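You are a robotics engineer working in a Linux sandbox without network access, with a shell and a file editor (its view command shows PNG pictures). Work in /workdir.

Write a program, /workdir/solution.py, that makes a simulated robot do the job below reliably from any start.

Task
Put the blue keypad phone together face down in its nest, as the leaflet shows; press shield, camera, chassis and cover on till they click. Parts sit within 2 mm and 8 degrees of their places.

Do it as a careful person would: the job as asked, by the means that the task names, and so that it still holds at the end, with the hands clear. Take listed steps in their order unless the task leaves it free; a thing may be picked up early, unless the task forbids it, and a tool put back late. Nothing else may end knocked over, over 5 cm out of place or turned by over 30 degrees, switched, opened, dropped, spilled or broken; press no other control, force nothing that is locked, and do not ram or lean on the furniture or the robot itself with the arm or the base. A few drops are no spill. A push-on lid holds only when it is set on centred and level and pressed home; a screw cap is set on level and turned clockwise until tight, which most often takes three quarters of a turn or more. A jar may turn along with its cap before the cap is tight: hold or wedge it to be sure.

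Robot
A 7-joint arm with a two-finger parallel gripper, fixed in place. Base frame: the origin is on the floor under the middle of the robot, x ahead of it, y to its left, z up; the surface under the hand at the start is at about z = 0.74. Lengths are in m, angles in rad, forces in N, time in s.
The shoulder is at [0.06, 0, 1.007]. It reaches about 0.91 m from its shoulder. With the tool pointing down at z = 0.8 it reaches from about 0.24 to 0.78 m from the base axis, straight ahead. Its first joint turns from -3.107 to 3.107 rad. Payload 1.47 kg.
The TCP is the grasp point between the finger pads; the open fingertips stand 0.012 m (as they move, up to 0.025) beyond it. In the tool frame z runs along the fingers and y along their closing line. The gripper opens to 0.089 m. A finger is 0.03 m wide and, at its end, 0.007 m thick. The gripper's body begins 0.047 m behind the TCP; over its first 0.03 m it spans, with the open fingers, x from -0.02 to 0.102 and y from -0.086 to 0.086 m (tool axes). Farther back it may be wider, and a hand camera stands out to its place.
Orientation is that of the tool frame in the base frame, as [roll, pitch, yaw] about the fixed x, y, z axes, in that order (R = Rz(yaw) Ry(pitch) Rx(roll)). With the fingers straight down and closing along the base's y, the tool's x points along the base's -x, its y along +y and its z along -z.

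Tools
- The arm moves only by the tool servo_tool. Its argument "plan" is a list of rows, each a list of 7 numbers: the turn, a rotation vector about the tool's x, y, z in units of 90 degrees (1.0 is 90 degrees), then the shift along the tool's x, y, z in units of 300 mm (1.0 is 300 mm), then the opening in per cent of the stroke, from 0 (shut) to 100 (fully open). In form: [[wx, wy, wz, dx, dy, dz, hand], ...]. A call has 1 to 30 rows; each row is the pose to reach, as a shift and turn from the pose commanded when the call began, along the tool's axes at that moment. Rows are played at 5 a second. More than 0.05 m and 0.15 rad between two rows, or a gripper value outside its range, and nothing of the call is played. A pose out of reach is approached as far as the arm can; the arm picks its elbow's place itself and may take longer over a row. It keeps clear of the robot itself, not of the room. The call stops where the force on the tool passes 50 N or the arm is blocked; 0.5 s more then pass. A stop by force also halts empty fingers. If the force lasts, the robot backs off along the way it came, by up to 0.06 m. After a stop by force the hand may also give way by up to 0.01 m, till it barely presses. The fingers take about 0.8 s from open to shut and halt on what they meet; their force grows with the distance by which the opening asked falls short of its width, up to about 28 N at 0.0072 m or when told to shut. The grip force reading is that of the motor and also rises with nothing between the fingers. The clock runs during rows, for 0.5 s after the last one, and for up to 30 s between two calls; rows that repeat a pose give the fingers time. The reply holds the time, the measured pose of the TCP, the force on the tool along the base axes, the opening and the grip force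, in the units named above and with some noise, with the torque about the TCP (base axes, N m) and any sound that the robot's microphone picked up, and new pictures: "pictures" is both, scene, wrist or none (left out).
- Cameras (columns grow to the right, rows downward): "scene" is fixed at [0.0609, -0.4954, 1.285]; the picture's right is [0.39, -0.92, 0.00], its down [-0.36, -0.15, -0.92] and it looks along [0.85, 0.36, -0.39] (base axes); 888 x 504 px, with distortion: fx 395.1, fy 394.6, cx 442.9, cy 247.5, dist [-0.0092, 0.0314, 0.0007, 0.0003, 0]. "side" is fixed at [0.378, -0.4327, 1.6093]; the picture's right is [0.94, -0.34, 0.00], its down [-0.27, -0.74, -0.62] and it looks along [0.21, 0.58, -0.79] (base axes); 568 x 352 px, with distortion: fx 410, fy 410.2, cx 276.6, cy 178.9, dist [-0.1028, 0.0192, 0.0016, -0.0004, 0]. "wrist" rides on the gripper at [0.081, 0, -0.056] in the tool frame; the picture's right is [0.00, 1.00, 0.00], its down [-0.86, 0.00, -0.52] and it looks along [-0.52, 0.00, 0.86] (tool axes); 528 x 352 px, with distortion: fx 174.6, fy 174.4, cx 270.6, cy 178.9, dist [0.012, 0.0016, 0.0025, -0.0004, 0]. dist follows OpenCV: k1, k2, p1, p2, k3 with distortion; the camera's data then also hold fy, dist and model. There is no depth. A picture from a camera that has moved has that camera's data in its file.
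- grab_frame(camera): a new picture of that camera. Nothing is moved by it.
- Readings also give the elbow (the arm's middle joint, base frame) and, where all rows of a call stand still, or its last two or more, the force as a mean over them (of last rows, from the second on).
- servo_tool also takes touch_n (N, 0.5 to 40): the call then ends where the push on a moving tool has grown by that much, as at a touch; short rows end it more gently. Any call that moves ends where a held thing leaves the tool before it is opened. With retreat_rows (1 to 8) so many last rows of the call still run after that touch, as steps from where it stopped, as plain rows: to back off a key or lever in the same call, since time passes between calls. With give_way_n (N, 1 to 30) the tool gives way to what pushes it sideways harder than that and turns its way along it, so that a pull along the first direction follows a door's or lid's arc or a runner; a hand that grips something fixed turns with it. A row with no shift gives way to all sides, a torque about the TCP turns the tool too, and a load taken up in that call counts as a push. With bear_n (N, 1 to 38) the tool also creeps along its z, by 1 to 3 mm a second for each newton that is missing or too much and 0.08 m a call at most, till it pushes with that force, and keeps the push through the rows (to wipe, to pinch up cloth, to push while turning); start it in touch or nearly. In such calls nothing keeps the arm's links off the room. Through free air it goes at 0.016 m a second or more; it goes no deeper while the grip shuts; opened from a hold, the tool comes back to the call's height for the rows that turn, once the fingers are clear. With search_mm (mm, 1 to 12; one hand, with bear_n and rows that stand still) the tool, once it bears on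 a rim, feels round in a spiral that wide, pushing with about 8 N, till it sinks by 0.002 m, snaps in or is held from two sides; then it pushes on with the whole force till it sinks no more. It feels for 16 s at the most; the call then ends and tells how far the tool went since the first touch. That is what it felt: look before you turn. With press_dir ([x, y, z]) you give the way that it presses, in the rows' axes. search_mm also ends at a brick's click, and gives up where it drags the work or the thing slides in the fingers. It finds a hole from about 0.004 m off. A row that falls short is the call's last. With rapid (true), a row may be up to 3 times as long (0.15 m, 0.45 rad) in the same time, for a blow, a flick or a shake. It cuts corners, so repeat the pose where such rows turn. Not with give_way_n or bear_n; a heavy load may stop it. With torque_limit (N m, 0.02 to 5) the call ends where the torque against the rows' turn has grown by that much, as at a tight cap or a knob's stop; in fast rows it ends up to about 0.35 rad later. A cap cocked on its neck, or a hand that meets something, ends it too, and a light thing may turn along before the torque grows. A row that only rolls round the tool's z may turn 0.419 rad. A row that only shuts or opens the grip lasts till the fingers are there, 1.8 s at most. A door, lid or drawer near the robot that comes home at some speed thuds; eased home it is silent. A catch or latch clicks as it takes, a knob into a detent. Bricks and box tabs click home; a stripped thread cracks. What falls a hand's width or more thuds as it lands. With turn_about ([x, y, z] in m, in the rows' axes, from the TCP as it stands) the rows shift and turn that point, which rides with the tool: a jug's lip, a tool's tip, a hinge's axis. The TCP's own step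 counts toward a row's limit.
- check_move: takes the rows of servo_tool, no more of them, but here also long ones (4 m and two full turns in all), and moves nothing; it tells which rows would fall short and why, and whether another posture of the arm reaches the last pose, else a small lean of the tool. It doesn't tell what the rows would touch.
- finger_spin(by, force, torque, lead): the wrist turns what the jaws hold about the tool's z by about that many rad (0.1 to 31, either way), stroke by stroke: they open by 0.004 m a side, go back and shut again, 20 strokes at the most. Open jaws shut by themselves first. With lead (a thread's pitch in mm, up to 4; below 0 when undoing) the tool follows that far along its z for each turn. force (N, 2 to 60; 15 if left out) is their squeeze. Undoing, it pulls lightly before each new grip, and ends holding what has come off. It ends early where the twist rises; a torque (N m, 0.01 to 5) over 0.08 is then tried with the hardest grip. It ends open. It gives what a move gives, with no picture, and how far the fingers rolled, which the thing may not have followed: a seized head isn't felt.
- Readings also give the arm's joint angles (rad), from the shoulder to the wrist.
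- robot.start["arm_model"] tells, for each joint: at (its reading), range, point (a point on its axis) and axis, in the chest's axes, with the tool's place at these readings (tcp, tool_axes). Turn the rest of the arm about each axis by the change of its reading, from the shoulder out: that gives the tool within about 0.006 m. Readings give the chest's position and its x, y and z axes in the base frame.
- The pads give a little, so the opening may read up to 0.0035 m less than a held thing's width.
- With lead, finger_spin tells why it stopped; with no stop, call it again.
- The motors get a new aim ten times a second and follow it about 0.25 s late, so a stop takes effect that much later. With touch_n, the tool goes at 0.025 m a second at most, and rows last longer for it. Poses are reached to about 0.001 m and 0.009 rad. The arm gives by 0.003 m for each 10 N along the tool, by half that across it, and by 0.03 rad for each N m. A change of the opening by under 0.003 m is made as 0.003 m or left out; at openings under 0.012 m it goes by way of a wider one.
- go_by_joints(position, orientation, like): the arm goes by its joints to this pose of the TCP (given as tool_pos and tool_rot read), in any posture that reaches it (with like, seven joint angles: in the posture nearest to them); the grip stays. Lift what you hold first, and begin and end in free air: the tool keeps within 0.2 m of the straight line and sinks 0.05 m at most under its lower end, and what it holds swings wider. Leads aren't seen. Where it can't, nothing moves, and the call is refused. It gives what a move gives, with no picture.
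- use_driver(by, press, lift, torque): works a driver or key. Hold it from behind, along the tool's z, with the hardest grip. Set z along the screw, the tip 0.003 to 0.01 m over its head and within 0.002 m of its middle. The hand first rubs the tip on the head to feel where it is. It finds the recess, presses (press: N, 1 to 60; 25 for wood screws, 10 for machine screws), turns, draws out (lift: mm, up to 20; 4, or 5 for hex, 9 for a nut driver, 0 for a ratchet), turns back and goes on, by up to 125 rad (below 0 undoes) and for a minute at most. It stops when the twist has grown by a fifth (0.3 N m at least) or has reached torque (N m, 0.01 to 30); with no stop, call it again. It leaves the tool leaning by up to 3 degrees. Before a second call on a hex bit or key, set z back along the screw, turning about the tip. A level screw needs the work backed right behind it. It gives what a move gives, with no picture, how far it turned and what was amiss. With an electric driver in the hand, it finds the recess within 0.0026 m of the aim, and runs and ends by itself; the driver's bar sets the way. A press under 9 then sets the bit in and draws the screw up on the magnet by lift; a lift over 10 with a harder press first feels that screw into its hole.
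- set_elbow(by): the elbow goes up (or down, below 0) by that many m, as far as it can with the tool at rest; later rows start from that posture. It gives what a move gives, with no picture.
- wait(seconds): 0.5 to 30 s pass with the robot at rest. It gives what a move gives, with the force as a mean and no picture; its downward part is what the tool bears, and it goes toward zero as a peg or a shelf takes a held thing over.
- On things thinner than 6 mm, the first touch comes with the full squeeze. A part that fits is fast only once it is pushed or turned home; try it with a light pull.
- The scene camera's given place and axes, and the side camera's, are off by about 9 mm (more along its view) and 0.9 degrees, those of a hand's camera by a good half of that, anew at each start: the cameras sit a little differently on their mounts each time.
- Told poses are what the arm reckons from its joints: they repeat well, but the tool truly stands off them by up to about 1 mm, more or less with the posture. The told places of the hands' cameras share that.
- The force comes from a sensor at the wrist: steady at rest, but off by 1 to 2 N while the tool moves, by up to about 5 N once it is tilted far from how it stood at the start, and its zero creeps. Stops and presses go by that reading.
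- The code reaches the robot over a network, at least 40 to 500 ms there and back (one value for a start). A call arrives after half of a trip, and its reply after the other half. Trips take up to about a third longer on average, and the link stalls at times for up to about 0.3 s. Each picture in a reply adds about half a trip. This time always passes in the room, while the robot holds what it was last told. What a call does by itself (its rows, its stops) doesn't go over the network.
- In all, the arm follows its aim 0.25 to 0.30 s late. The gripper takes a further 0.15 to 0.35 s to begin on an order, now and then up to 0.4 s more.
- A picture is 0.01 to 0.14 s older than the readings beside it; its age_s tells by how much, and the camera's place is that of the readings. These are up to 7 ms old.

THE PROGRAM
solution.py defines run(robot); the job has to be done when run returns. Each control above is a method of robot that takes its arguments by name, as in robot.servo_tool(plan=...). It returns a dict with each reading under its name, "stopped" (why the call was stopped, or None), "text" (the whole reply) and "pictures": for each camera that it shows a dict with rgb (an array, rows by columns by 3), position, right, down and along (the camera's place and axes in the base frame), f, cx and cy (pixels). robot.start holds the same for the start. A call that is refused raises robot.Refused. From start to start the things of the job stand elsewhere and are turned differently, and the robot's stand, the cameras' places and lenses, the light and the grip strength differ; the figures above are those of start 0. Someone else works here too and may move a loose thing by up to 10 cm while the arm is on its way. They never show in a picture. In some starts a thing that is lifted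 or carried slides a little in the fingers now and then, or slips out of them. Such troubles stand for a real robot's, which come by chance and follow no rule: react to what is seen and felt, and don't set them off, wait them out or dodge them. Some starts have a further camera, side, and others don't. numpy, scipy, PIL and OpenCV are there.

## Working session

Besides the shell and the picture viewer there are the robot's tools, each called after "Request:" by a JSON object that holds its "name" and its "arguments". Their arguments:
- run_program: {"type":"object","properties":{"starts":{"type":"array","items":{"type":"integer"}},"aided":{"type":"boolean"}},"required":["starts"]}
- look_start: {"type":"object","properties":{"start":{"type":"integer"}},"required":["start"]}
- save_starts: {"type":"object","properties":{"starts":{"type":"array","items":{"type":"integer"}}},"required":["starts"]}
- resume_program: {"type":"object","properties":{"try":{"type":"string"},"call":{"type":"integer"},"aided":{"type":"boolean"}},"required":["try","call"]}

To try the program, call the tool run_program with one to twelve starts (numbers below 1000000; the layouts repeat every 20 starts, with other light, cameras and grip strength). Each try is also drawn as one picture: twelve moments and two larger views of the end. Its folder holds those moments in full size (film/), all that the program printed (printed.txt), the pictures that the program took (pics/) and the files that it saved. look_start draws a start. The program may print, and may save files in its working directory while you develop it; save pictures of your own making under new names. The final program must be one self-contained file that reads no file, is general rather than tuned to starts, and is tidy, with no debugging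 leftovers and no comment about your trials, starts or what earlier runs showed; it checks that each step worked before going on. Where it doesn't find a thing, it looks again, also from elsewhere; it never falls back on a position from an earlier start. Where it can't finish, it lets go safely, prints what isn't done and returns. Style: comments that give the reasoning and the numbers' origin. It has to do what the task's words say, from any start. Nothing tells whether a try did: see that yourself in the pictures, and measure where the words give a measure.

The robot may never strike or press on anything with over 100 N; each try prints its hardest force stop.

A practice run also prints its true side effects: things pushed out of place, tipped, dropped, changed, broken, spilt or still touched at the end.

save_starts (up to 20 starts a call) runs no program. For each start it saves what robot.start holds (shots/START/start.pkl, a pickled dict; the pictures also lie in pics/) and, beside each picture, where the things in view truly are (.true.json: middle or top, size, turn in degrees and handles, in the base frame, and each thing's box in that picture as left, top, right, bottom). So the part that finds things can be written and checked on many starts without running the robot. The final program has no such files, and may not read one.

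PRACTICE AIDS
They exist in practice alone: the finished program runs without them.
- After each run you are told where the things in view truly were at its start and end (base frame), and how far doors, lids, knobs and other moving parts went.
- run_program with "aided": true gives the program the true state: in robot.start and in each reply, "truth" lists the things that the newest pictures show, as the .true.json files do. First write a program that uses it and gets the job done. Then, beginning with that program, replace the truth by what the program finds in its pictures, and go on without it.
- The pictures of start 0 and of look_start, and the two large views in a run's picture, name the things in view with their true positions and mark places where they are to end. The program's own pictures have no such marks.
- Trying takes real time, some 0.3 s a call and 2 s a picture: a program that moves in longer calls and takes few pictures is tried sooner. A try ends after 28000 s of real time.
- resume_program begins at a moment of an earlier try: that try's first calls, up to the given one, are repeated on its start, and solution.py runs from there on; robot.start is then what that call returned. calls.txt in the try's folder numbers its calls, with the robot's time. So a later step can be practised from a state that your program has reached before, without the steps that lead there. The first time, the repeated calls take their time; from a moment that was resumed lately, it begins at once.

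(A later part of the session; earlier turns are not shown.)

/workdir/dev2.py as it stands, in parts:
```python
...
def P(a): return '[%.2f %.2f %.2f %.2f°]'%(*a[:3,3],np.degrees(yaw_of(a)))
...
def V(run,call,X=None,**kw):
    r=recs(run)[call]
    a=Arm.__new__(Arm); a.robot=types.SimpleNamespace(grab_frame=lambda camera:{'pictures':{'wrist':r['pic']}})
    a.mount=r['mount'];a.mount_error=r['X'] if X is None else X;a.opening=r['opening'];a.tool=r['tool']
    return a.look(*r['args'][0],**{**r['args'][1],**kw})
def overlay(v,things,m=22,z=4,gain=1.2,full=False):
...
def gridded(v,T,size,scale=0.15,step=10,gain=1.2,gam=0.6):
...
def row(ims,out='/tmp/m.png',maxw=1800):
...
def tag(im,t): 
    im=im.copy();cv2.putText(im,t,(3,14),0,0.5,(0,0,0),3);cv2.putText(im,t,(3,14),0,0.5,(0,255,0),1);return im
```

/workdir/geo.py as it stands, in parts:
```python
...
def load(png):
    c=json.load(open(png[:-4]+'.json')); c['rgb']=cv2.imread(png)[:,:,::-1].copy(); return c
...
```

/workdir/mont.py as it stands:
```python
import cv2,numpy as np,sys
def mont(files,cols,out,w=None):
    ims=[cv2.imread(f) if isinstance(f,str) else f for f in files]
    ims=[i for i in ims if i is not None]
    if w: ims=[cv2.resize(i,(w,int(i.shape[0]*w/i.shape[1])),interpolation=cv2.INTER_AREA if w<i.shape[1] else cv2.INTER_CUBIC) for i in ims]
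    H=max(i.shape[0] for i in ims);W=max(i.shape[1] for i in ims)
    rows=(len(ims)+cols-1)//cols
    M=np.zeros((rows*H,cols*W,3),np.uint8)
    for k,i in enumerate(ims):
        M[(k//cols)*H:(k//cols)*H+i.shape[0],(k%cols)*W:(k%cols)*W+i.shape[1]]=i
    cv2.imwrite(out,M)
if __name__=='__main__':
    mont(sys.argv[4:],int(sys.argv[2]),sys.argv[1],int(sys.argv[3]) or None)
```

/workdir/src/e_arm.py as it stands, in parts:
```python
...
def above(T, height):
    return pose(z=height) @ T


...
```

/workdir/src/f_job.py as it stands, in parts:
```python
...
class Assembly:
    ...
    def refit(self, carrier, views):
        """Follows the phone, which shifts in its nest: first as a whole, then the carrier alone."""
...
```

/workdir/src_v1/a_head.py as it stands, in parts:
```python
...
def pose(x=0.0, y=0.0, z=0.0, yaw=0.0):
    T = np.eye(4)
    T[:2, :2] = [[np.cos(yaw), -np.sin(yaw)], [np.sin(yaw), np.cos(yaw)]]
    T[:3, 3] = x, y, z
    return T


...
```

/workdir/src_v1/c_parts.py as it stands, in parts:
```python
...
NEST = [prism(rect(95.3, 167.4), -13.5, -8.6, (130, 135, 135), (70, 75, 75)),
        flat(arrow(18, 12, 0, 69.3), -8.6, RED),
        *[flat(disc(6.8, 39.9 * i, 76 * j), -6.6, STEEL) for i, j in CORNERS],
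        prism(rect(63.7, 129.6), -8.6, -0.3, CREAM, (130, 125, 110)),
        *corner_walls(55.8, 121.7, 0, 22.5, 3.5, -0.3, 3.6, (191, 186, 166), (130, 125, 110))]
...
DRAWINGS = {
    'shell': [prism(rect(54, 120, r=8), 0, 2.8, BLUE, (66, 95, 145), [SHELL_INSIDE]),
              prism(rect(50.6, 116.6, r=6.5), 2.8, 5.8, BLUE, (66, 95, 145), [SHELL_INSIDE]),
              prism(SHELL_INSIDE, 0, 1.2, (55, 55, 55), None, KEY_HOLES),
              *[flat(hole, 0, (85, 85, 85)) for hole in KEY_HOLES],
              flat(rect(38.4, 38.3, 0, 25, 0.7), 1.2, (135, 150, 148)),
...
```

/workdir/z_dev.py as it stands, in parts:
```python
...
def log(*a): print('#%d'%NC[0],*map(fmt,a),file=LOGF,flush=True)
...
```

```bash
cd /workdir; cat runs/014_start19/log.txt runs/014_start15/log.txt | cut -c1-200; grep -v survey runs/014_start2/log.txt | grep -v 'grip \(.*\) 0.00$' | cut -c1-170 | head -90
```

```text
#3 nest? 0.40 (0.49 1.00 [488.74 539.49 754.00 -45.48°])
#5 nest? 1.10 (0.54 1.00 [491.58 540.88 754.00 -44.90°])
#7 nest? -0.30 (0.29 1.00 [781.47 187.29 754.00 44.82°])
#9 nest? 1.80 (0.21 1.00 [1.20 429.54 754.00 44.57°])
#11 nest? -1.00 (0.23 1.00 [587.61 -418.25 754.00 -140.07°])
#3 nest? 0.40 (0.51 1.00 [521.32 433.51 754.00 -44.79°])
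#5 nest? 1.10 (0.55 1.00 [520.84 436.78 754.00 -44.63°])
#7 cal 0.80 1.00 [521.30 445.43 737.02 -44.80°]
#9 cal 0.33 1.00 [525.63 434.82 758.27 -44.74°]
#11 cal 0.24 0.98 [515.43 443.41 758.33 -44.63°]
#13 cal 0.23 1.00 [523.83 440.28 757.07 -43.70°]
#15 cal 0.30 1.00 [521.55 438.35 762.43 -44.60°]
#20 X [-0.69 -8.13  0.26] [-0.05 -0.11  1.68] nest [525.35 443.44 753.79 -46.23°] res [20.46  4.44  6.48  5.02  4.34]
#28 survey shell [(0.57, array([-166.,  -12.])), (0.47, array([-163.,  -21.])), (0.41, array([-106.,   23.]))] TRUE [406, 546] yaw -42.0 tilt 0 z [753, 759]
#28 survey menu pad [(0.45, array([ 172., -112.])), (0.39, array([310., -38.])), (0.35, array([170., -99.]))] TRUE [555, 241] yaw -39.0 tilt 0 z [753, 757]
#28 survey number pad [(0.36, array([377., -26.])), (0.36, array([338.,  43.])), (0.35, array([339.,  23.]))] TRUE [704, 313] yaw -39.0 tilt 0 z [753, 757]
#28 survey earpiece [(0.76, array([163., -48.])), (0.59, array([161., -33.])), (0.53, array([-247.,   41.]))] TRUE [599, 300] yaw -39.0 tilt 0 z [753, 756]
#28 survey screen [(0.54, array([152.,  35.])), (0.37, array([299., -85.])), (0.31, array([-296., -156.]))] TRUE [646, 360] yaw -39.0 tilt 0 z [753, 756]
#28 survey board [(0.52, array([-319.,  -17.])), (0.52, array([-313.,  -27.])), (0.38, array([-243.,  -53.]))] TRUE [276, 665] yaw -42.0 tilt 0 z [753, 756]
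#28 survey camera [(0.83, array([210., -44.])), (0.68, array([207., -28.])), (0.6, array([-61., -43.]))] TRUE [640, 266] yaw -39.0 tilt 0 z [753, 758]
#28 survey shield [(0.41, array([-60., -76.])), (0.39, array([-167.,   22.])), (0.39, array([-161.,    5.]))] TRUE [764, 264] yaw -39.0 tilt 0 z [753, 756]
#28 survey motor [(0.81, array([304., -34.])), (0.49, array([301., -21.])), (0.48, array([-311.,   -6.]))] TRUE [721, 199] yaw -39.0 tilt 0 z [753, 757]
#28 survey torch [(0.73, array([258., -39.])), (0.66, array([254., -25.])), (0.56, array([301., -20.]))] TRUE [681, 232] yaw -39.0 tilt 0 z [753, 758]
#28 survey SIM [(0.52, array([ 302., -100.])), (0.31, array([-149.,  -65.])), (0.26, array([-166.,  -66.]))] TRUE [668, 148] yaw -39.0 tilt 0 z [753, 754]
#28 survey speaker [(0.57, array([ 238., -105.])), (0.52, array([235., -92.])), (0.4, array([207.,  52.]))] TRUE [613, 194] yaw -39.0 tilt 0 z [753, 757]
#28 survey chassis [(0.68, array([-244.,  -14.])), (0.56, array([-241.,  -29.])), (0.54, array([-163.,  -38.]))] TRUE [341, 605] yaw -42.0 tilt 0 z [753, 761]
#28 survey battery [(0.41, array([ 170., -105.])), (0.39, array([248.,  64.])), (0.37, array([-63.,  62.]))] TRUE [489, 649] yaw -42.0 tilt 0 z [753, 758]
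#28 survey cover [(0.45, array([-284.,  100.])), (0.38, array([ 193., -167.])), (0.28, array([-100., -176.]))] TRUE [394, 737] yaw 48.0 tilt 0 z [753, 759]
#28 #### INSTALL shell
#28 grip shell 0 0 0.00
#28 grip shell 0 0 0.00
#30 == shell 0.40 0.21 1.00 [401.58 546.39 752.79 -43.39°] TRUE [406, 546] yaw -42.0 tilt 0 z [753, 759]
#30 grip shell 0 0 0.00
#32 == shell 0.41 0.24 1.00 [400.81 544.62 752.79 -43.34°] TRUE [406, 546] yaw -42.0 tilt 0 z [753, 759]
#32 grip shell 0 0 0.00
#34 == shell 0.33 0.26 0.75 [497.40 540.40 752.79 -45.19°] TRUE [406, 546] yaw -42.0 tilt 0 z [753, 759]
#34 grip shell 0 0 0.00
#36 == shell 0.22 0.23 1.00 [367.74 511.37 752.79 -44.66°] TRUE [406, 546] yaw -42.0 tilt 0 z [753, 759]
#3 nest? 0.40 (0.79 1.00 [631.31 93.41 754.00 -90.08°])
#5 cal 0.83 1.00 [632.60 97.30 760.26 -89.94°]
#7 cal 0.71 0.99 [636.63 93.40 762.04 -89.78°]
#9 cal 0.71 0.96 [639.17 99.99 761.84 -89.83°]
#11 cal 0.81 1.00 [631.99 97.69 759.72 -90.09°]
#13 cal 0.73 1.00 [635.14 97.82 762.35 -89.83°]
#18 X [ 2.28 -6.99  5.81] [ 0.16 -0.39 -0.18] nest [638.51 96.51 753.29 -89.88°] res [0.37 0.09 0.06 0.33 0.32]
#26 #### INSTALL shell
#28 == shell 0.82 0.69 1.00 [498.86 219.97 752.29 -81.08°] TRUE [500, 221] yaw -81.0 tilt 0 z [753, 759]
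#30   located 0.67 [ 0.07 -0.07 -0.24 -0.    0.    0.02] TRUE [500, 221] yaw -81.0 tilt 0 z [753, 759]
#33   gripped 54.00 18.40 [-0.2  0.1  0.2] [-0.09  0.01 -0.31 -0.04]
#34   in grip 0.59 [ 0.01 -0.37 -0.   -0.    0.    0.2 ] TRUE [500, 221] yaw -81.0 tilt 0 z [753, 759] [498.89 219.74 752.29 -81.16°]
#37   carried 0.71 [-0.16 -0.09 -0.01  0.    0.   -0.08] 54.00 18.10 TRUE [593, 99] yaw -90.0 tilt 0 z [783, 789] [591.63 98.73 782.16 -89.89°]
#44   hover True [-0.17 -0.1   3.88 -0.01] [-0.2  0.   0.1]
#45   touch [ 0.05 -0.    0.78 -0.01] [-0.3  0.   0.2]
#46   before release TRUE [640, 97] yaw -90.0 tilt 0 z [755, 761] [638.87 96.33 754.13 -89.89°]
#47   eased 54.40 0.10
#51   RESULT 0.60 [-0.08 -0.27 -0.11] TRUE [639, 97] yaw -90.0 tilt 0 z [754, 760]
#56   PAT 0.30 [-0.2 -0.1  2.1]
#57 #### INSTALL menu pad
#59   whole 0.63 0.43 [-0.11 -0.21  0.01 -0.    0.    0.05]
#59   carrier 0.63 0.43 [-0.01  0.    0.   -0.    0.    0.  ] in nest [-0.21 -0.48 -0.06]
#59   carrier truth TRUE [639, 97] yaw -90.0 tilt 0 z [754, 760] [638.03 96.72 753.30 -89.94°]
#61 == menu pad 0.67 0.69 1.00 [545.44 -56.83 752.29 -78.10°] TRUE [546, -57] yaw -78.0 tilt 0 z [753, 757]
#63   located 0.67 [ 0.01 -0.   -0.26 -0.    0.   -0.03] TRUE [546, -57] yaw -78.0 tilt 0 z [753, 757]
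#68   gripped 42.00 10.80 [-0.3 -0.1  0.2] [-0.19  0.13  0.98 -0.09]
#69   in grip 0.57 [-0.22  0.23  0.   -0.   -0.    0.07] TRUE [546, -56] yaw -78.0 tilt 0 z [753, 757] [545.42 -56.74 752.29 -78.25°]
#72   carried 0.31 [-0.01 -0.    0.   -0.    0.   -0.05] 42.00 11.00 TRUE [545, 100] yaw -90.0 tilt 0 z [780, 785] [544.35 99.21 779.50 -89.94°]
#79   hover True [-0.18  0.2   5.11 -0.  ] [-0.3  0.   0.3]
#80   before release TRUE [633, 97] yaw -90.0 tilt 0 z [759, 764] [633.09 96.73 758.46 -89.94°]
#81   eased 42.40 0.00
#85   RESULT 0.92 [-0.05  0.11  0.35] TRUE [633, 97] yaw -90.0 tilt 0 z [754, 758]
#90   PAT 0.19 [-0.8  0.   2. ]
#91 #### INSTALL number pad
#93   whole 0.54 0.19 [ 0.12 -0.41  0.   -0.   -0.    0.35]
#93   carrier 0.51 0.19 [ 0.03 -0.05  0.   -0.    0.   -0.03] in nest [-0.05 -0.94  0.27]
#93   carrier truth TRUE [639, 97] yaw -90.0 tilt 0 z [754, 760] [637.57 96.57 753.31 -89.61°]
#95 == number pad 0.82 0.94 1.00 [706.64 -94.87 752.31 -78.16°] TRUE [707, -95] yaw -78.0 tilt 0 z [753, 757]
#97   located 0.91 [ 0.01 -0.01  0.24  0.    0.    0.  ] TRUE [707, -95] yaw -78.0 tilt 0 z [753, 757]
#102   gripped 42.00 10.60 [-0.2 -0.1  0. ] [ 0.19  0.17  0.27 -0.38]
#103   in grip 0.90 [-0.13 -0.23  0.   -0.    0.    0.74] TRUE [707, -95] yaw -79.0 tilt 1 z [753, 758] [706.69 -95.11 752.31 -78.66°]
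#106   carried 0.91 [-0.01  0.01  0.   -0.    0.   -0.18] 42.00 10.40 TRUE [529, 100] yaw -90.0 tilt 2 z [781, 787] [528.41 98.87 781.08 -89.89°]
#111   hover True [-0.11 -0.09  6.11 -0.1 ] [-0.1  0.2  0. ]
#112   before release TRUE [605, 97] yaw -90.0 tilt 1 z [760, 765] [604.83 96.61 759.44 -89.86°]
#113   eased 42.80 0.00
#117   RESULT 0.95 [-0.69  0.17  0.3 ] TRUE [605, 97] yaw -89.0 tilt 0 z [754, 758]
#122   PAT 0.18 [-0.6  0.   2.2]
#123 #### INSTALL earpiece
#125   whole 0.78 1.00 [-0.19  0.22  0.01 -0.   -0.    0.31]
#125   carrier 0.74 1.00 [-0.08  0.09  0.01 -0.   -0.   -0.08] in nest [-0.32 -0.62  0.5 ]
#125   carrier truth TRUE [639, 97] yaw -90.0 tilt 0 z [754, 760] [637.88 96.84 753.32 -89.38°]
#127 == earpiece 0.84 0.91 1.00 [616.52 -39.42 752.29 -78.20°] TRUE [617, -39] yaw -78.0 tilt 0 z [753, 756]
#129   located 0.89 [ 0.    0.01 -0.61  0.    0.    0.13] TRUE [617, -39] yaw -78.0 tilt 0 z [753, 756]
#133   gripped 16.00 17.70 [-0.2  0.1  0.2] [ 0.07 -0.35  0.17 -0.25]
#134   in grip 0.82 [-0.29  0.61 -0.    0.    0.    1.26] TRUE [617, -40] yaw -78.0 tilt 0 z [753, 756] [616.64 -40.00 752.29 -78.54°]
#137   carried 0.83 [ 0.02 -0.83 -0.    0.    0.   -1.07] 16.00 17.70 TRUE [612, 100] yaw -89.0 tilt 0 z [781, 784] [611.25 99.38 780.57 -89.49°]
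#150   hover True [ 0.02 -0.05  2.41  0.06] [-0.3  0.2  0.1]
#151   before release TRUE [690, 98] yaw -89.0 tilt 1 z [758, 761] [689.56 96.83 757.23 -89.02°]
#152   eased 16.40 0.10
#156   RESULT 0.89 [ 0.49  1.48 -1.13] TRUE [691, 97] yaw -91.0 tilt 0 z [755, 758]
#163   PAT 0.28 [-0.2 -0.2  2.1]
#164 #### INSTALL screen
#166   whole 0.80 0.93 [ 0.33 -0.04  0.01 -0.    0.   -0.05]
#166   carrier 0.80 0.93 [-0.05  0.02  0.01 -0.    0.   -0.12] in nest [-0.04 -0.64  0.32]
#166   carrier truth TRUE [639, 97] yaw -90.0 tilt 0 z [754, 760] [637.87 96.55 753.33 -89.56°]
#168 == screen 0.87 0.90 1.00 [691.42 -21.67 752.29 -78.19°] TRUE [692, -21] yaw -78.0 tilt 0 z [753, 756]
#170   located 0.85 [ 0.    0.03 -0.11  0.    0.    0.02] TRUE [692, -21] yaw -78.0 tilt 0 z [753, 756]
#173   gripped 41.20 19.00 [-0.1 -0.2  0.2] [ 0.22 -0.23  0.78 -0.11]
#174   in grip 0.61 [-0.07 -0.01  0.   -0.    0.    0.46] TRUE [692, -22] yaw -78.0 tilt 0 z [754, 757] [691.56 -22.32 752.29 -78.30°]
#177   carried 0.68 [-0.06 -0.91  0.   -0.   -0.   -0.45] 41.20 18.70 TRUE [577, 99] yaw -89.0 tilt 0 z [783, 785] [576.60 98.16 781.16 -89.39°]
#182   hover True [-0.12 -0.08  4.99  0.05] [-0.3  0.   0.5]
#183   before release TRUE [663, 97] yaw -89.0 tilt 0 z [761, 764] [663.00 96.36 759.55 -89.41°]
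#184   eased 41.60 0.10
#188   RESULT 0.96 [ 0.25  0.24 -0.73] TRUE [664, 97] yaw -90.0 tilt 0 z [755, 758]
#193   PAT -0.04 [0.9 0.  1.9]
#194 #### INSTALL board
#196   whole 0.82 1.00 [ 0.09 -0.19  0.01  0.   -0.    0.36]
#196   carrier 0.81 1.00 [-0.02 -0.1   0.01 -0.   -0.   -0.01] in nest [ 0.03 -0.93  0.67]
#196   carrier truth TRUE [639, 97] yaw -90.0 tilt 0 z [754, 760] [637.57 96.48 753.35 -89.20°]
#198 == board 0.86 0.71 1.00 [472.23 394.03 752.29 -81.02°] TRUE [473, 395] yaw -81.0 tilt 0 z [753, 756]
#200   located 0.68 [ 0.01 -0.04  0.01  0.    0.   -0.01] TRUE [473, 395] yaw -81.0 tilt 0 z [753, 756]
#205   gripped 47.30 18.00 [-0.1 -0.1  0.4] [ 0.17 -0.1  -0.45 -0.14]
#206   in grip 0.67 [-0.08 -0.32  0.   -0.   -0.    0.26] TRUE [473, 395] yaw -81.0 tilt 0 z [753, 756] [472.28 393.69 752.29 -81.26°]
#209   carried 0.74 [ 0.    0.02  0.   -0.   -0.   -0.03] 47.30 18.20 TRUE [589, 99] yaw -89.0 tilt 0 z [789, 793] [588.35 98.58 788.96 -89.10°]
#220   hover True [ 0.26 -0.07  4.68  0.12] [-0.6 -0.1  1.7]
#221   before release TRUE [639, 97] yaw -89.0 tilt 0 z [763, 766] [638.13 95.99 762.57 -89.12°]
#222   eased 48.70 0.20
#226   RESULT 0.68 [-0.52  0.54  0.37] TRUE [639, 97] yaw -89.0 tilt 3 z [758, 763]
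#232   PAT 0.04 [-1.  -0.2  2.4]
#233 #### INSTALL camera
```

```bash
cd /workdir && cat > sm.sh <<'EOF'
#!/bin/bash
# condensed log
grep -E 'INSTALL|RESULT|PAT|CLICK|STOP|whole|carrier [0-9]|touch|X \[|Hitch|swung|skew|TEXT|!!' runs/$1/log.txt | cut -c1-${2:-130}
EOF
chmod +x sm.sh; ./sm.sh 014_start2 | sed -n '30,200p'; echo; ./sm.sh 014_start7 | grep -v whole
```

```text
#232   PAT 0.04 [-1.  -0.2  2.4]
#233 #### INSTALL camera
#235   whole 0.59 1.00 [ 0.51  0.35 -0.    0.    0.   -0.06]
#235   carrier 0.72 1.00 [ 0.08  0.04 -0.    0.    0.   -0.34] in nest [ 0.09 -0.    0.64]
#258   RESULT 0.35 [-0.7  -0.66  5.92] TRUE [686, 98] yaw -90.0 tilt 0 z [761, 765]
#263   PAT 1.44 [-0.4  0.   2.3]
#265    TEXT ['heard: snap']
#266   CLICK True
#273   PAT 0.34 [-0.6  0.1  2.1]
#274 #### INSTALL shield
#276   whole 0.69 1.00 [ 0.11 -0.72 -0.   -0.   -0.   -0.27]
#276   carrier 0.73 1.00 [-0.05  0.01 -0.   -0.    0.    0.11] in nest [ 0.16 -0.71  0.49]
#300   RESULT 0.87 [-0.23  0.36 -0.26] TRUE [666, 97] yaw -90.0 tilt 0 z [761, 764]
#305   PAT 1.65 [-0.3  0.   2.4]
#308    TEXT ['heard: snap']
#309   CLICK True
#317   PAT 0.45 [-0.7  0.   2.3]
#318 #### INSTALL motor
#320   whole 0.62 0.63 [ 0.01  0.53 -0.01  0.   -0.   -0.26]
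#320   carrier 0.70 0.68 [-0.02  0.01 -0.01  0.   -0.    0.01] in nest [ 0.15 -0.16  0.24]
#340   RESULT 0.92 [0.42 0.23 0.  ] TRUE [686, 112] yaw -89.0 tilt 0 z [759, 763]
#345   PAT -0.34 [-0.3  0.3  2.2]
#346 #### INSTALL torch
#348   whole 0.66 0.66 [-0.1  -0.25 -0.01  0.   -0.   -0.02]
#348   carrier 0.74 0.68 [-0.02  0.04 -0.    0.   -0.    0.04] in nest [ 0.02 -0.37  0.26]
#369   RESULT 0.98 [ 0.32  0.35 -0.41] TRUE [686, 82] yaw -90.0 tilt 0 z [759, 764]
#375   PAT 0.16 [-0.3  0.   2.3]
#376 #### INSTALL SIM
#378   whole 0.73 0.42 [ 0.04  0.27 -0.   -0.    0.    0.16]
#378   carrier 0.79 0.43 [ 0.02  0.02 -0.    0.    0.   -0.15] in nest [ 0.08 -0.09  0.27]
#405   RESULT 0.85 [-0.42  0.15 -0.17] TRUE [630, 97] yaw -90.0 tilt 0 z [759, 760]
#410   PAT 0.48 [-1.2 -0.2  2.7]
#411 #### INSTALL speaker
#413   whole 0.26 0.12 [-0.87 -1.37  0.   -0.   -0.    0.3 ]
#413   carrier 0.24 0.12 [-0.35 -0.13 -0.    0.    0.   -0.03] in nest [-1.14 -1.59  0.54]
#441   RESULT 0.85 [-0.08  0.79 -0.72] TRUE [592, 98] yaw -90.0 tilt 7 z [759, 765]
#446   PAT 1.58 [-1.1  0.   3.1]
#447 #### INSTALL chassis
#449   whole 0.65 1.00 [ 0.78  0.74  0.   -0.    0.   -0.67]
#449   carrier 0.54 1.00 [-0.06 -0.73  0.   -0.   -0.    0.19] in nest [ 0.44 -2.11  0.05]
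#478   touch [0.65 0.02 2.38 0.23] [-0.6  0.2  0.7]
#484   RESULT 0.61 [0.06 1.39 0.05] TRUE [638, 97] yaw -90.0 tilt 0 z [759, 768]
#491   PAT 1.66 [-1.2  0.   2.9]
#499   CLICK False
#513   PAT 1.46 [-0.2 -0.1  2.6]
#514 #### INSTALL battery
#516   whole 0.67 0.47 [-0.12  0.39  0.01 -0.   -0.   -0.12]
#516   carrier 0.66 0.47 [-0.02  0.01  0.01 -0.   -0.    0.  ] in nest [ 0.36 -0.32 -0.02]
#546   RESULT 0.51 [ 0.68 -0.03  1.06] TRUE [630, 96] yaw -90.0 tilt 0 z [765, 771]
#551   PAT 1.95 [-0.7 -0.1  2.8]
#552 #### INSTALL cover
#554   whole 0.74 1.00 [-0.28 -0.83  0.01 -0.   -0.    0.09]
#554   carrier 0.75 1.00 [-0.01  0.05  0.01 -0.   -0.    0.02] in nest [ 0.06 -1.1   0.09]
#573   touch [0.13 0.06 2.97 0.19] [-0.9 -0.2  1.5]
#579   RESULT 0.63 [-0.03  0.14  0.08] TRUE [638, 97] yaw -90.0 tilt 0 z [766, 772]
#584   PAT 2.63 [-1.1 -0.4  2.7]
#588    TEXT ['heard: snap']
#589   CLICK True
#598   PAT 1.83 [-1.  -0.4  2.7]

#18 X [-1.32 -2.74  9.9 ] [-0.19  0.76 -0.17] nest [523.79 450.14 754.39 -44.19°] res [0.39 0.1  0.13 0.91 0.52]
#26 #### INSTALL shell
#44   touch [-0.21  0.15  0.32 -0.21] [-0.7 -0.6  0.3]
#50   RESULT 0.56 [ 0.02  0.63 -0.12] TRUE [525, 450] yaw -45.0 tilt 0 z [754, 760]
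#55   PAT -0.40 [ 0.1 -0.2  2.1]
#56 #### INSTALL menu pad
#58   carrier 0.59 0.39 [ 0.01 -0.01  0.   -0.    0.    0.04] in nest [-0.88  0.15 -0.12]
#88   RESULT 0.92 [0.07 0.25 0.6 ] TRUE [521, 446] yaw -45.0 tilt 0 z [754, 758]
#93   PAT -0.51 [-0.5 -0.1  2. ]
#94 #### INSTALL number pad
#96   carrier 0.68 0.74 [ 0.02  0.01  0.   -0.   -0.    0.02] in nest [-0.98 -0.31 -0.1 ]
#120   RESULT 0.96 [ 0.14 -0.1   0.36] TRUE [501, 426] yaw -45.0 tilt 0 z [754, 758]
#125   PAT -0.41 [-0.8 -0.5  2.3]
#126 #### INSTALL earpiece
#128   carrier 0.76 1.00 [ 0.09  0.04  0.   -0.   -0.   -0.05] in nest [ 0.28  0.04 -0.24]
#147   RESULT 0.89 [-0.46  0.63 -0.38] TRUE [561, 487] yaw -45.0 tilt 0 z [755, 758]
#152   PAT -0.82 [-0.9 -0.3  1.9]
#153 #### INSTALL screen
#155   carrier 0.81 1.00 [-0.01 -0.01  0.01 -0.   -0.    0.04] in nest [-0.26 -0.07 -0.15]
#177   RESULT 0.94 [0.   0.   0.47] TRUE [542, 467] yaw -45.0 tilt 0 z [755, 758]
#182   PAT -0.63 [-0.4 -0.3  2.1]
#183 #### INSTALL board
#185   carrier 0.83 1.00 [ 0.05 -0.09  0.01 -0.   -0.    0.01] in nest [ 0.11 -0.46 -0.21]
#211   RESULT 0.74 [-0.43  0.11  0.49] TRUE [524, 450] yaw -45.0 tilt 0 z [758, 761]
#216   PAT -0.86 [-0.1 -0.4  2.2]
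#217 #### INSTALL camera
#219   carrier 0.74 1.00 [-0.03 -0.05 -0.    0.    0.    0.03] in nest [-0.25 -0.18  0.22]
#238   RESULT 0.39 [-0.55 -0.8  -2.88] TRUE [557, 483] yaw -44.0 tilt 0 z [761, 765]
#245   PAT 0.85 [-0.1 -0.3  2.2]
#247    TEXT ['heard: snap']
#248   CLICK True
#255   PAT -0.25 [-0.1 -0.4  2.3]
#256 #### INSTALL shield
#258   carrier 0.72 1.00 [ 0.1  -0.22 -0.   -0.    0.   -0.3 ] in nest [-0.46 -0.87  0.4 ]
#290   RESULT 0.88 [-0.57 -0.48 -0.05] TRUE [543, 469] yaw -44.0 tilt 0 z [761, 764]
#295   PAT 0.45 [-0.3  0.1  1.8]
#300    TEXT ['heard: snap']
#301   CLICK True
#311   PAT -0.65 [-0.7 -0.3  2.4]
#312 #### INSTALL motor
#314   carrier 0.71 0.63 [-0.03  0.07 -0.    0.    0.    0.14] in nest [ 0.36  1.21 -0.09]
#343   RESULT 0.90 [ 0.24 -0.5  -0.  ] TRUE [547, 494] yaw -45.0 tilt 0 z [759, 763]
#348   PAT -1.15 [-0.1  0.4  2.2]
#349 #### INSTALL torch
#351   carrier 0.73 0.61 [-0.05 -0.1  -0.    0.   -0.    0.15] in nest [ 0.1   0.45 -0.3 ]
#370   RESULT 0.97 [-0.79 -0.05  0.55] TRUE [569, 473] yaw -45.0 tilt 0 z [759, 764]
#375   PAT -0.85 [-0.3  0.   2.4]
#376 #### INSTALL SIM
#378   carrier 0.77 0.40 [ 0.05  0.02 -0.    0.    0.    0.24] in nest [-1.39  0.37  0.06]
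#409   RESULT 0.85 [ 0.35  0.53 -0.2 ] TRUE [519, 444] yaw -45.0 tilt 0 z [759, 760]
#414   PAT -0.64 [-0.8 -0.6  2.5]
#415 #### INSTALL speaker
#417   carrier 0.44 0.10 [ 0.4   0.06 -0.    0.   -0.   -0.04] in nest [-1.61  0.28 -0.17]
#442   RESULT 0.88 [-0.4   0.33  0.65] TRUE [492, 418] yaw -45.0 tilt 0 z [759, 764]
#447   PAT -0.54 [-0.3 -0.5  2.2]
#448 #### INSTALL chassis
#450   carrier 0.50 1.00 [ 0.03  0.56  0.    0.   -0.    0.01] in nest [-0.4   1.12 -0.9 ]
#468   touch [-0.39 -0.4   0.78 -0.05] [-0.4 -0.6  0.8]
#474   RESULT 0.55 [ 0.37 -0.81  0.57] TRUE [525, 450] yaw -45.0 tilt 0 z [758, 767]
#480   PAT 0.14 [ 0.1 -0.4  2.2]
#485    TEXT ['heard: snap']
#486   CLICK True
#495   PAT -1.16 [ 0.  -0.2  2.3]
#496 #### INSTALL battery
#498   carrier 0.55 1.00 [ 0.   -0.01 -0.   -0.   -0.    0.02] in nest [-0.81 -0.43  0.05]
#527   RESULT 0.89 [ 0.08  0.27 -0.33] TRUE [518, 443] yaw -45.0 tilt 1 z [763, 769]
#532   PAT 0.05 [-0.5 -0.5  2.1]
#533 #### INSTALL cover
#535   carrier 0.65 1.00 [ 0.   -0.05 -0.01 -0.   -0.   -0.05] in nest [-0.25 -0.28 -0.08]
#536    TEXT ['out of reach, approached as far as the arm can: row 14 (row 14: the arm is stretched; short by 0.011 m and 0.052 ra
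```

```bash
cd /workdir && tail -12 runs/014_start7/log.txt | cut -c1-330; grep -E "number pad|SIM|speaker" runs/014_start2/log.txt | cut -c1-150; cat > t9.py <<'EOF'
from dev2 import *
ims=[]
for run,calls in (('014_start15',(3,7,9,15)),('014_start19',(3,5)),('014_start2',(413,441,449))):
    for c in calls:
        v=V(run,c)
        im=(255*np.clip(v.rgb/255*1.1,0,1)**0.7).astype(np.uint8)[:,:,::-1]
        ims.append(tag(im,f'{run} {c}'))
row(ims,maxw=1700)
EOF
python t9.py
```

```text
#532   PAT 0.05 [-0.5 -0.5  2.1]
#533 #### INSTALL cover
#535   whole 0.66 1.00 [ 0.56  0.2  -0.01 -0.   -0.   -0.08]
#535   carrier 0.65 1.00 [ 0.   -0.05 -0.01 -0.   -0.   -0.05] in nest [-0.25 -0.28 -0.08]
#535   carrier truth TRUE [524, 450] yaw -45.0 tilt 0 z [757, 766] [523.41 450.11 758.03 -44.27°]
#536    TEXT ['out of reach, approached as far as the arm can: row 14 (row 14: the arm is stretched; short by 0.011 m and 0.052 rad)']
#537 == cover 0.65 0.24 0.84 [382.38 739.84 753.39 52.78°] TRUE [384, 740] yaw 52.0 tilt 0 z [753, 759]
#537 grip cover 0 0 0.00
#539 == cover 0.25 0.18 1.00 [223.35 567.92 753.39 53.01°] TRUE [384, 740] yaw 52.0 tilt 0 z [753, 759]
#539 grip cover 0 0 0.00
#541 == cover 0.05 0.06 0.57 [533.75 210.64 753.39 28.47°] TRUE [384, 740] yaw 52.0 tilt 0 z [753, 759]
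#543 == cover 0.17 0.67 0.46 [774.18 379.63 753.39 34.75°] TRUE [384, 740] yaw 52.0 tilt 0 z [753, 759]
#26 survey number pad [(0.81, array([192.,  67.])), (0.48, array([168.,  64.])), (0.48, array([196.,  50.]))] TRUE [707, -95] yaw -78.0 tilt 0 z [753,
#26 survey SIM [(0.68, array([297., -63.])), (0.31, array([305., -62.])), (0.26, array([298., -74.]))] TRUE [576, -201] yaw -78.0 tilt 0 z [753, 754]
#26 survey speaker [(0.8, array([226., -78.])), (0.44, array([227., -77.])), (0.42, array([-211., -103.]))] TRUE [561, -130] yaw -78.0 tilt 0 z [753, 
#91 #### INSTALL number pad
#91 grip number pad 0 -10 0.00
#93 grip number pad 0 -10 0.00
#95 == number pad 0.82 0.94 1.00 [706.64 -94.87 752.31 -78.16°] TRUE [707, -95] yaw -78.0 tilt 0 z [753, 757]
#95 grip number pad 0 -10 0.00
#376 #### INSTALL SIM
#376 grip SIM 0 0 0.00
#378 grip SIM 0 0 0.00
#380 == SIM 0.80 0.80 1.00 [575.41 -200.86 752.29 -78.11°] TRUE [576, -201] yaw -78.0 tilt 0 z [753, 754]
#380 grip SIM 0 0 0.00
#411 #### INSTALL speaker
#411 grip speaker 0 0 0.00
#413 grip speaker 0 0 0.00
#415 == speaker 0.85 0.92 1.00 [560.85 -130.43 752.29 -77.80°] TRUE [561, -130] yaw -78.0 tilt 0 z [753, 757]
#415 grip speaker 0 0 0.00
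```

View /tmp/m.png

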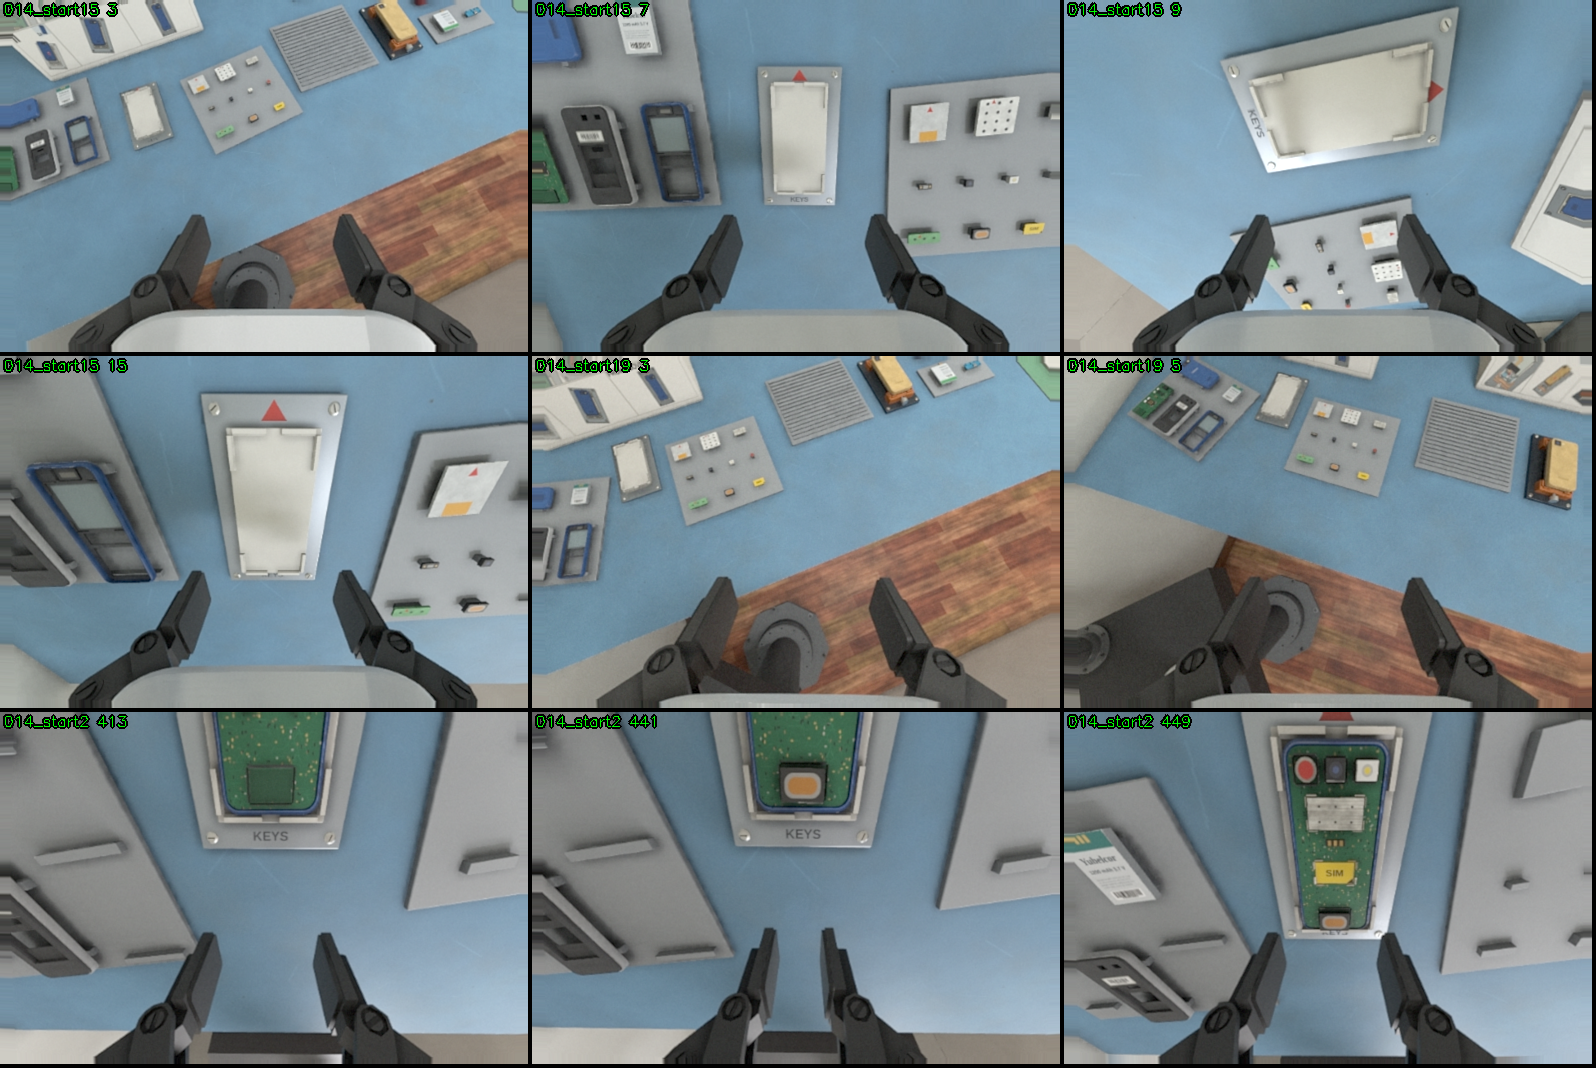

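```bash
cd /workdir && cat >> dev2.py <<'EOF'
def log(*a): print(*[P(x) if isinstance(x,np.ndarray) and x.shape==(4,4) else (round(x,2) if isinstance(x,float) else x) for x in a])
def show(*a): pass
def truth(n): return ''
def ST(run,name):
    s=pickle.load(open(f'/workdir/runs/{run}/states.pkl','rb'))[name]
    j=Assembly.__new__(Assembly);j.__dict__.update(s['job']);j.arm=types.SimpleNamespace(**s['arm']);j.call=s['call'];return j
EOF
cat > t9.py <<'EOF'
from dev2 import *
ims=[]
for run in ('014_start2','014_start7'):
    j=ST(run,'speaker');v=V(run,j.call+2)
    for k in range(2):
        things=[(DRAWINGS[n],T) for n,T in j.placed.items()]+[(NEST,j.nest)]
        ims.append(overlay(v,things))
        if k==0: j.refit('board',[v])
row(ims,maxw=1700)
EOF
python t9.py
```

```text
  whole 0.26 0.12 [-0.87 -1.37  0.   -0.   -0.    0.3 ]
  carrier 0.24 0.12 [-0.35 -0.13 -0.    0.    0.   -0.03] in nest [-1.14 -1.59  0.54]
  whole 0.18 0.1 [-0.63 -0.15 -0.    0.    0.   -0.19]
  carrier 0.44 0.1 [ 0.4   0.06 -0.    0.   -0.   -0.04] in nest [-1.61  0.28 -0.17]
```

View /tmp/m.png

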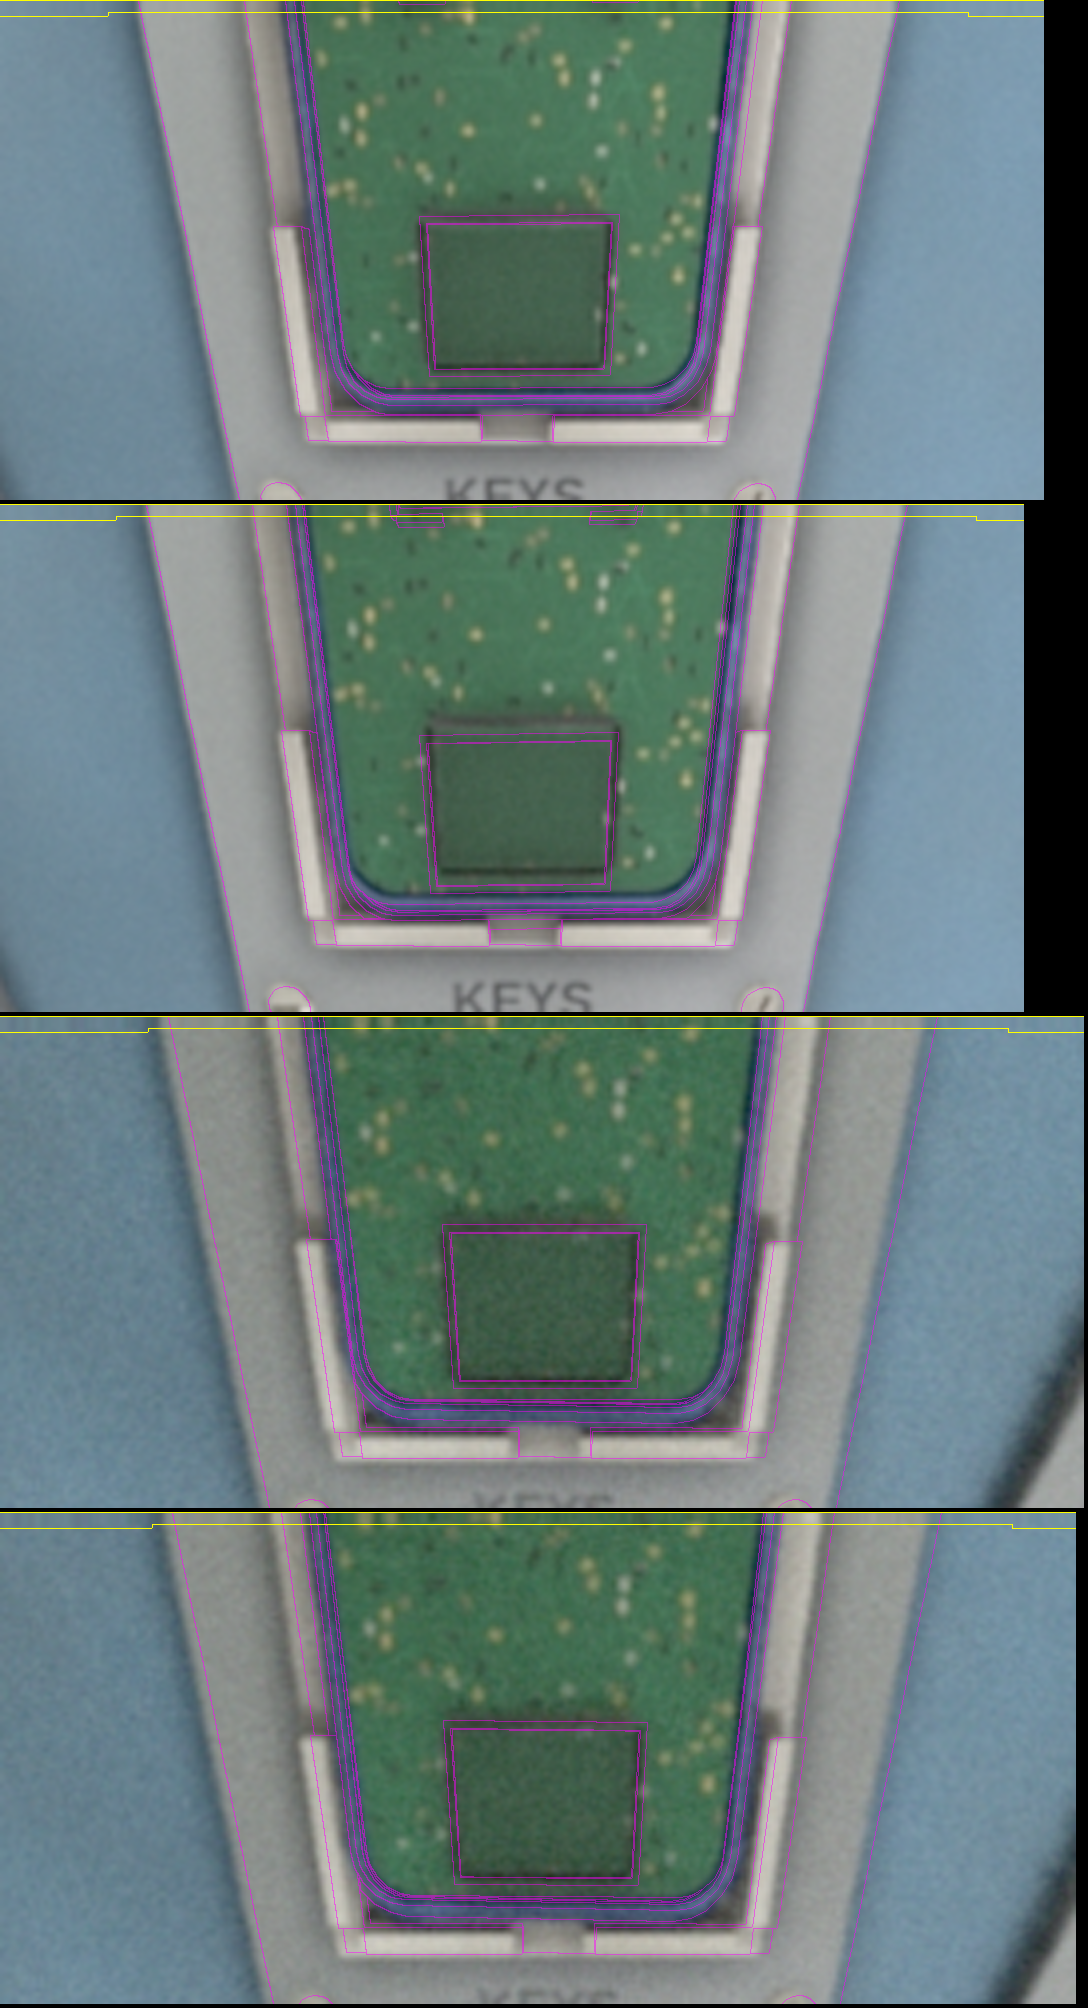

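```bash
cd /workdir && cat > t9.py <<'EOF'
from dev2 import *
ims=[]
run='014_start2'
j=ST(run,'board')
for c in (117,125,156,166,188,196,209,221,226,235):
    v=V(run,c)
    ims.append(tag(gridded(v,above(j.placed['shell'],4),(75,140),0.25,step=0),str(c)))
row(ims,maxw=1600)
EOF
python t9.py
```

```text
(no output)
```

View /tmp/m.png

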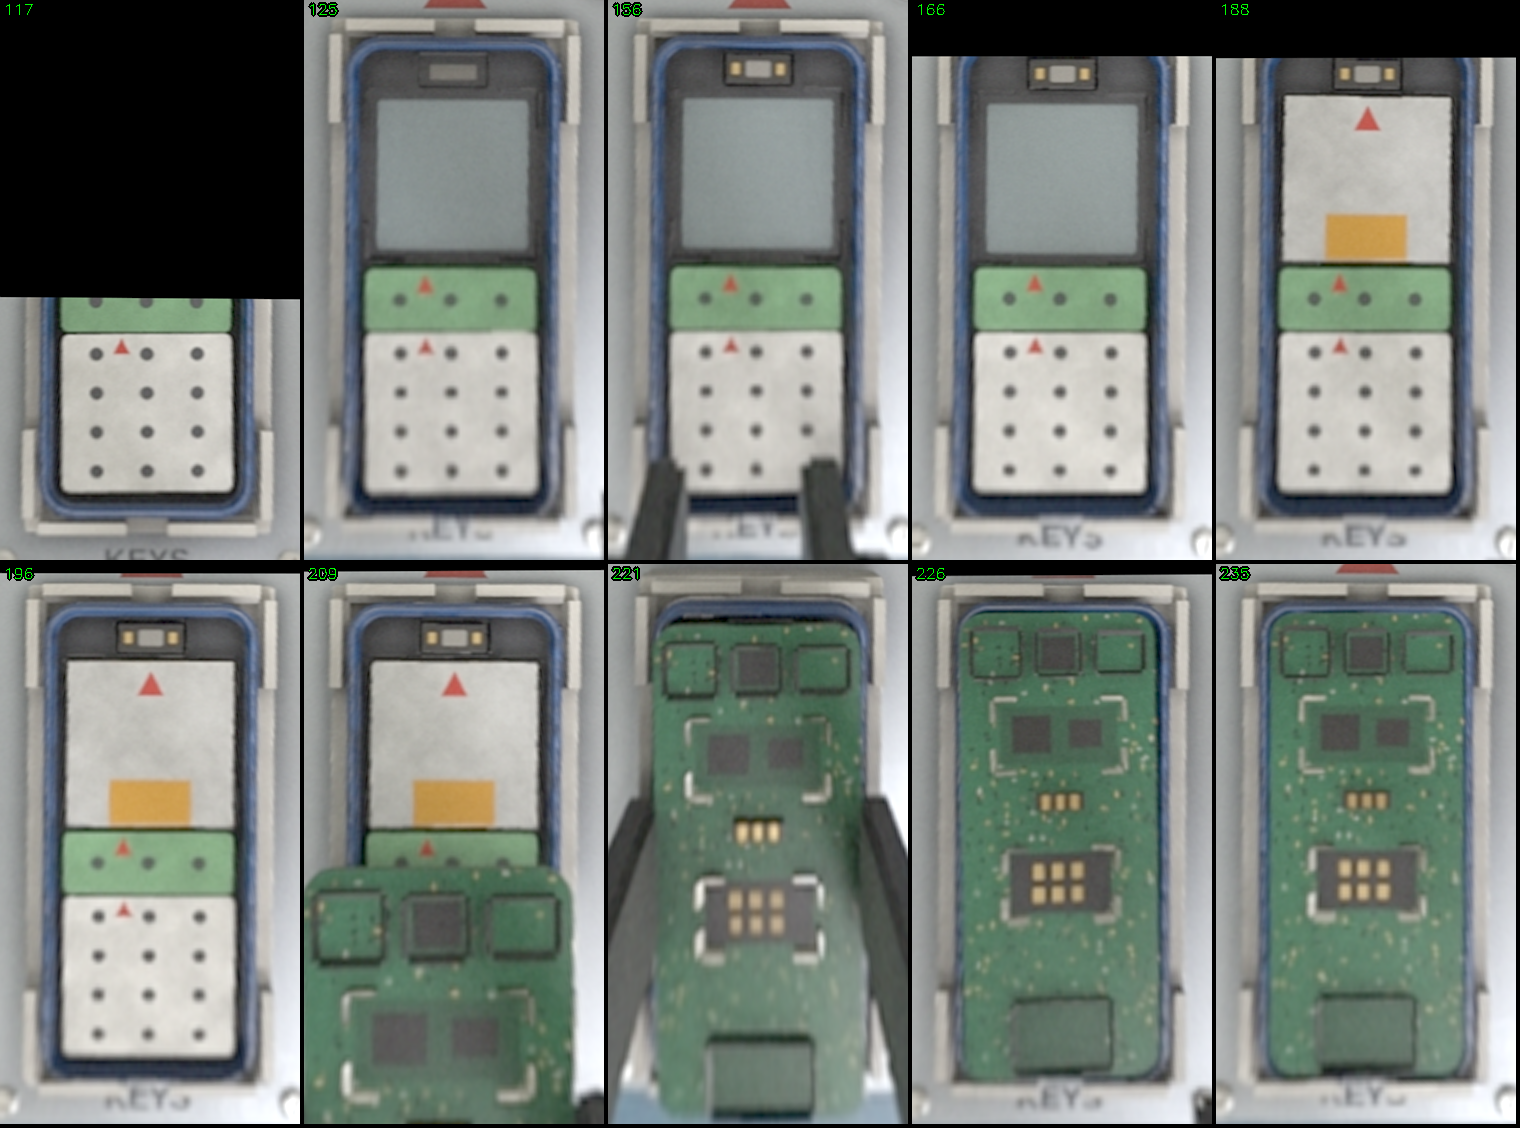

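```bash
cd /workdir && cat > t9.py <<'EOF'
from dev2 import *
ims=[]
for run,name,prev,sz,off in (('014_start2','camera','board',(64,50),(0,38)),('014_start2','shield','board',(64,50),(0,34)),('014_start7','shield','board',(64,50),(0,34)),('014_start2','SIM','board',(64,50),(0,-8)),('014_start2','speaker','board',(64,50),(0,-44)),('014_start2','earpiece','shell',(64,50),(0,40)),('014_start2','menu pad','shell',(64,50),(0,-8)),('014_start2','number pad','shell',(64,50),(0,-42))):
    j=ST(run,name);v=V(run,j.call+2)
    ims.append(tag(gridded(v,j.placed[prev]@pose(*off,1.1),sz,0.11,step=10,gain=1.0,gam=0.7),name+str(off)))
row(ims,maxw=1800)
EOF
python t9.py
```

```text
(no output)
```

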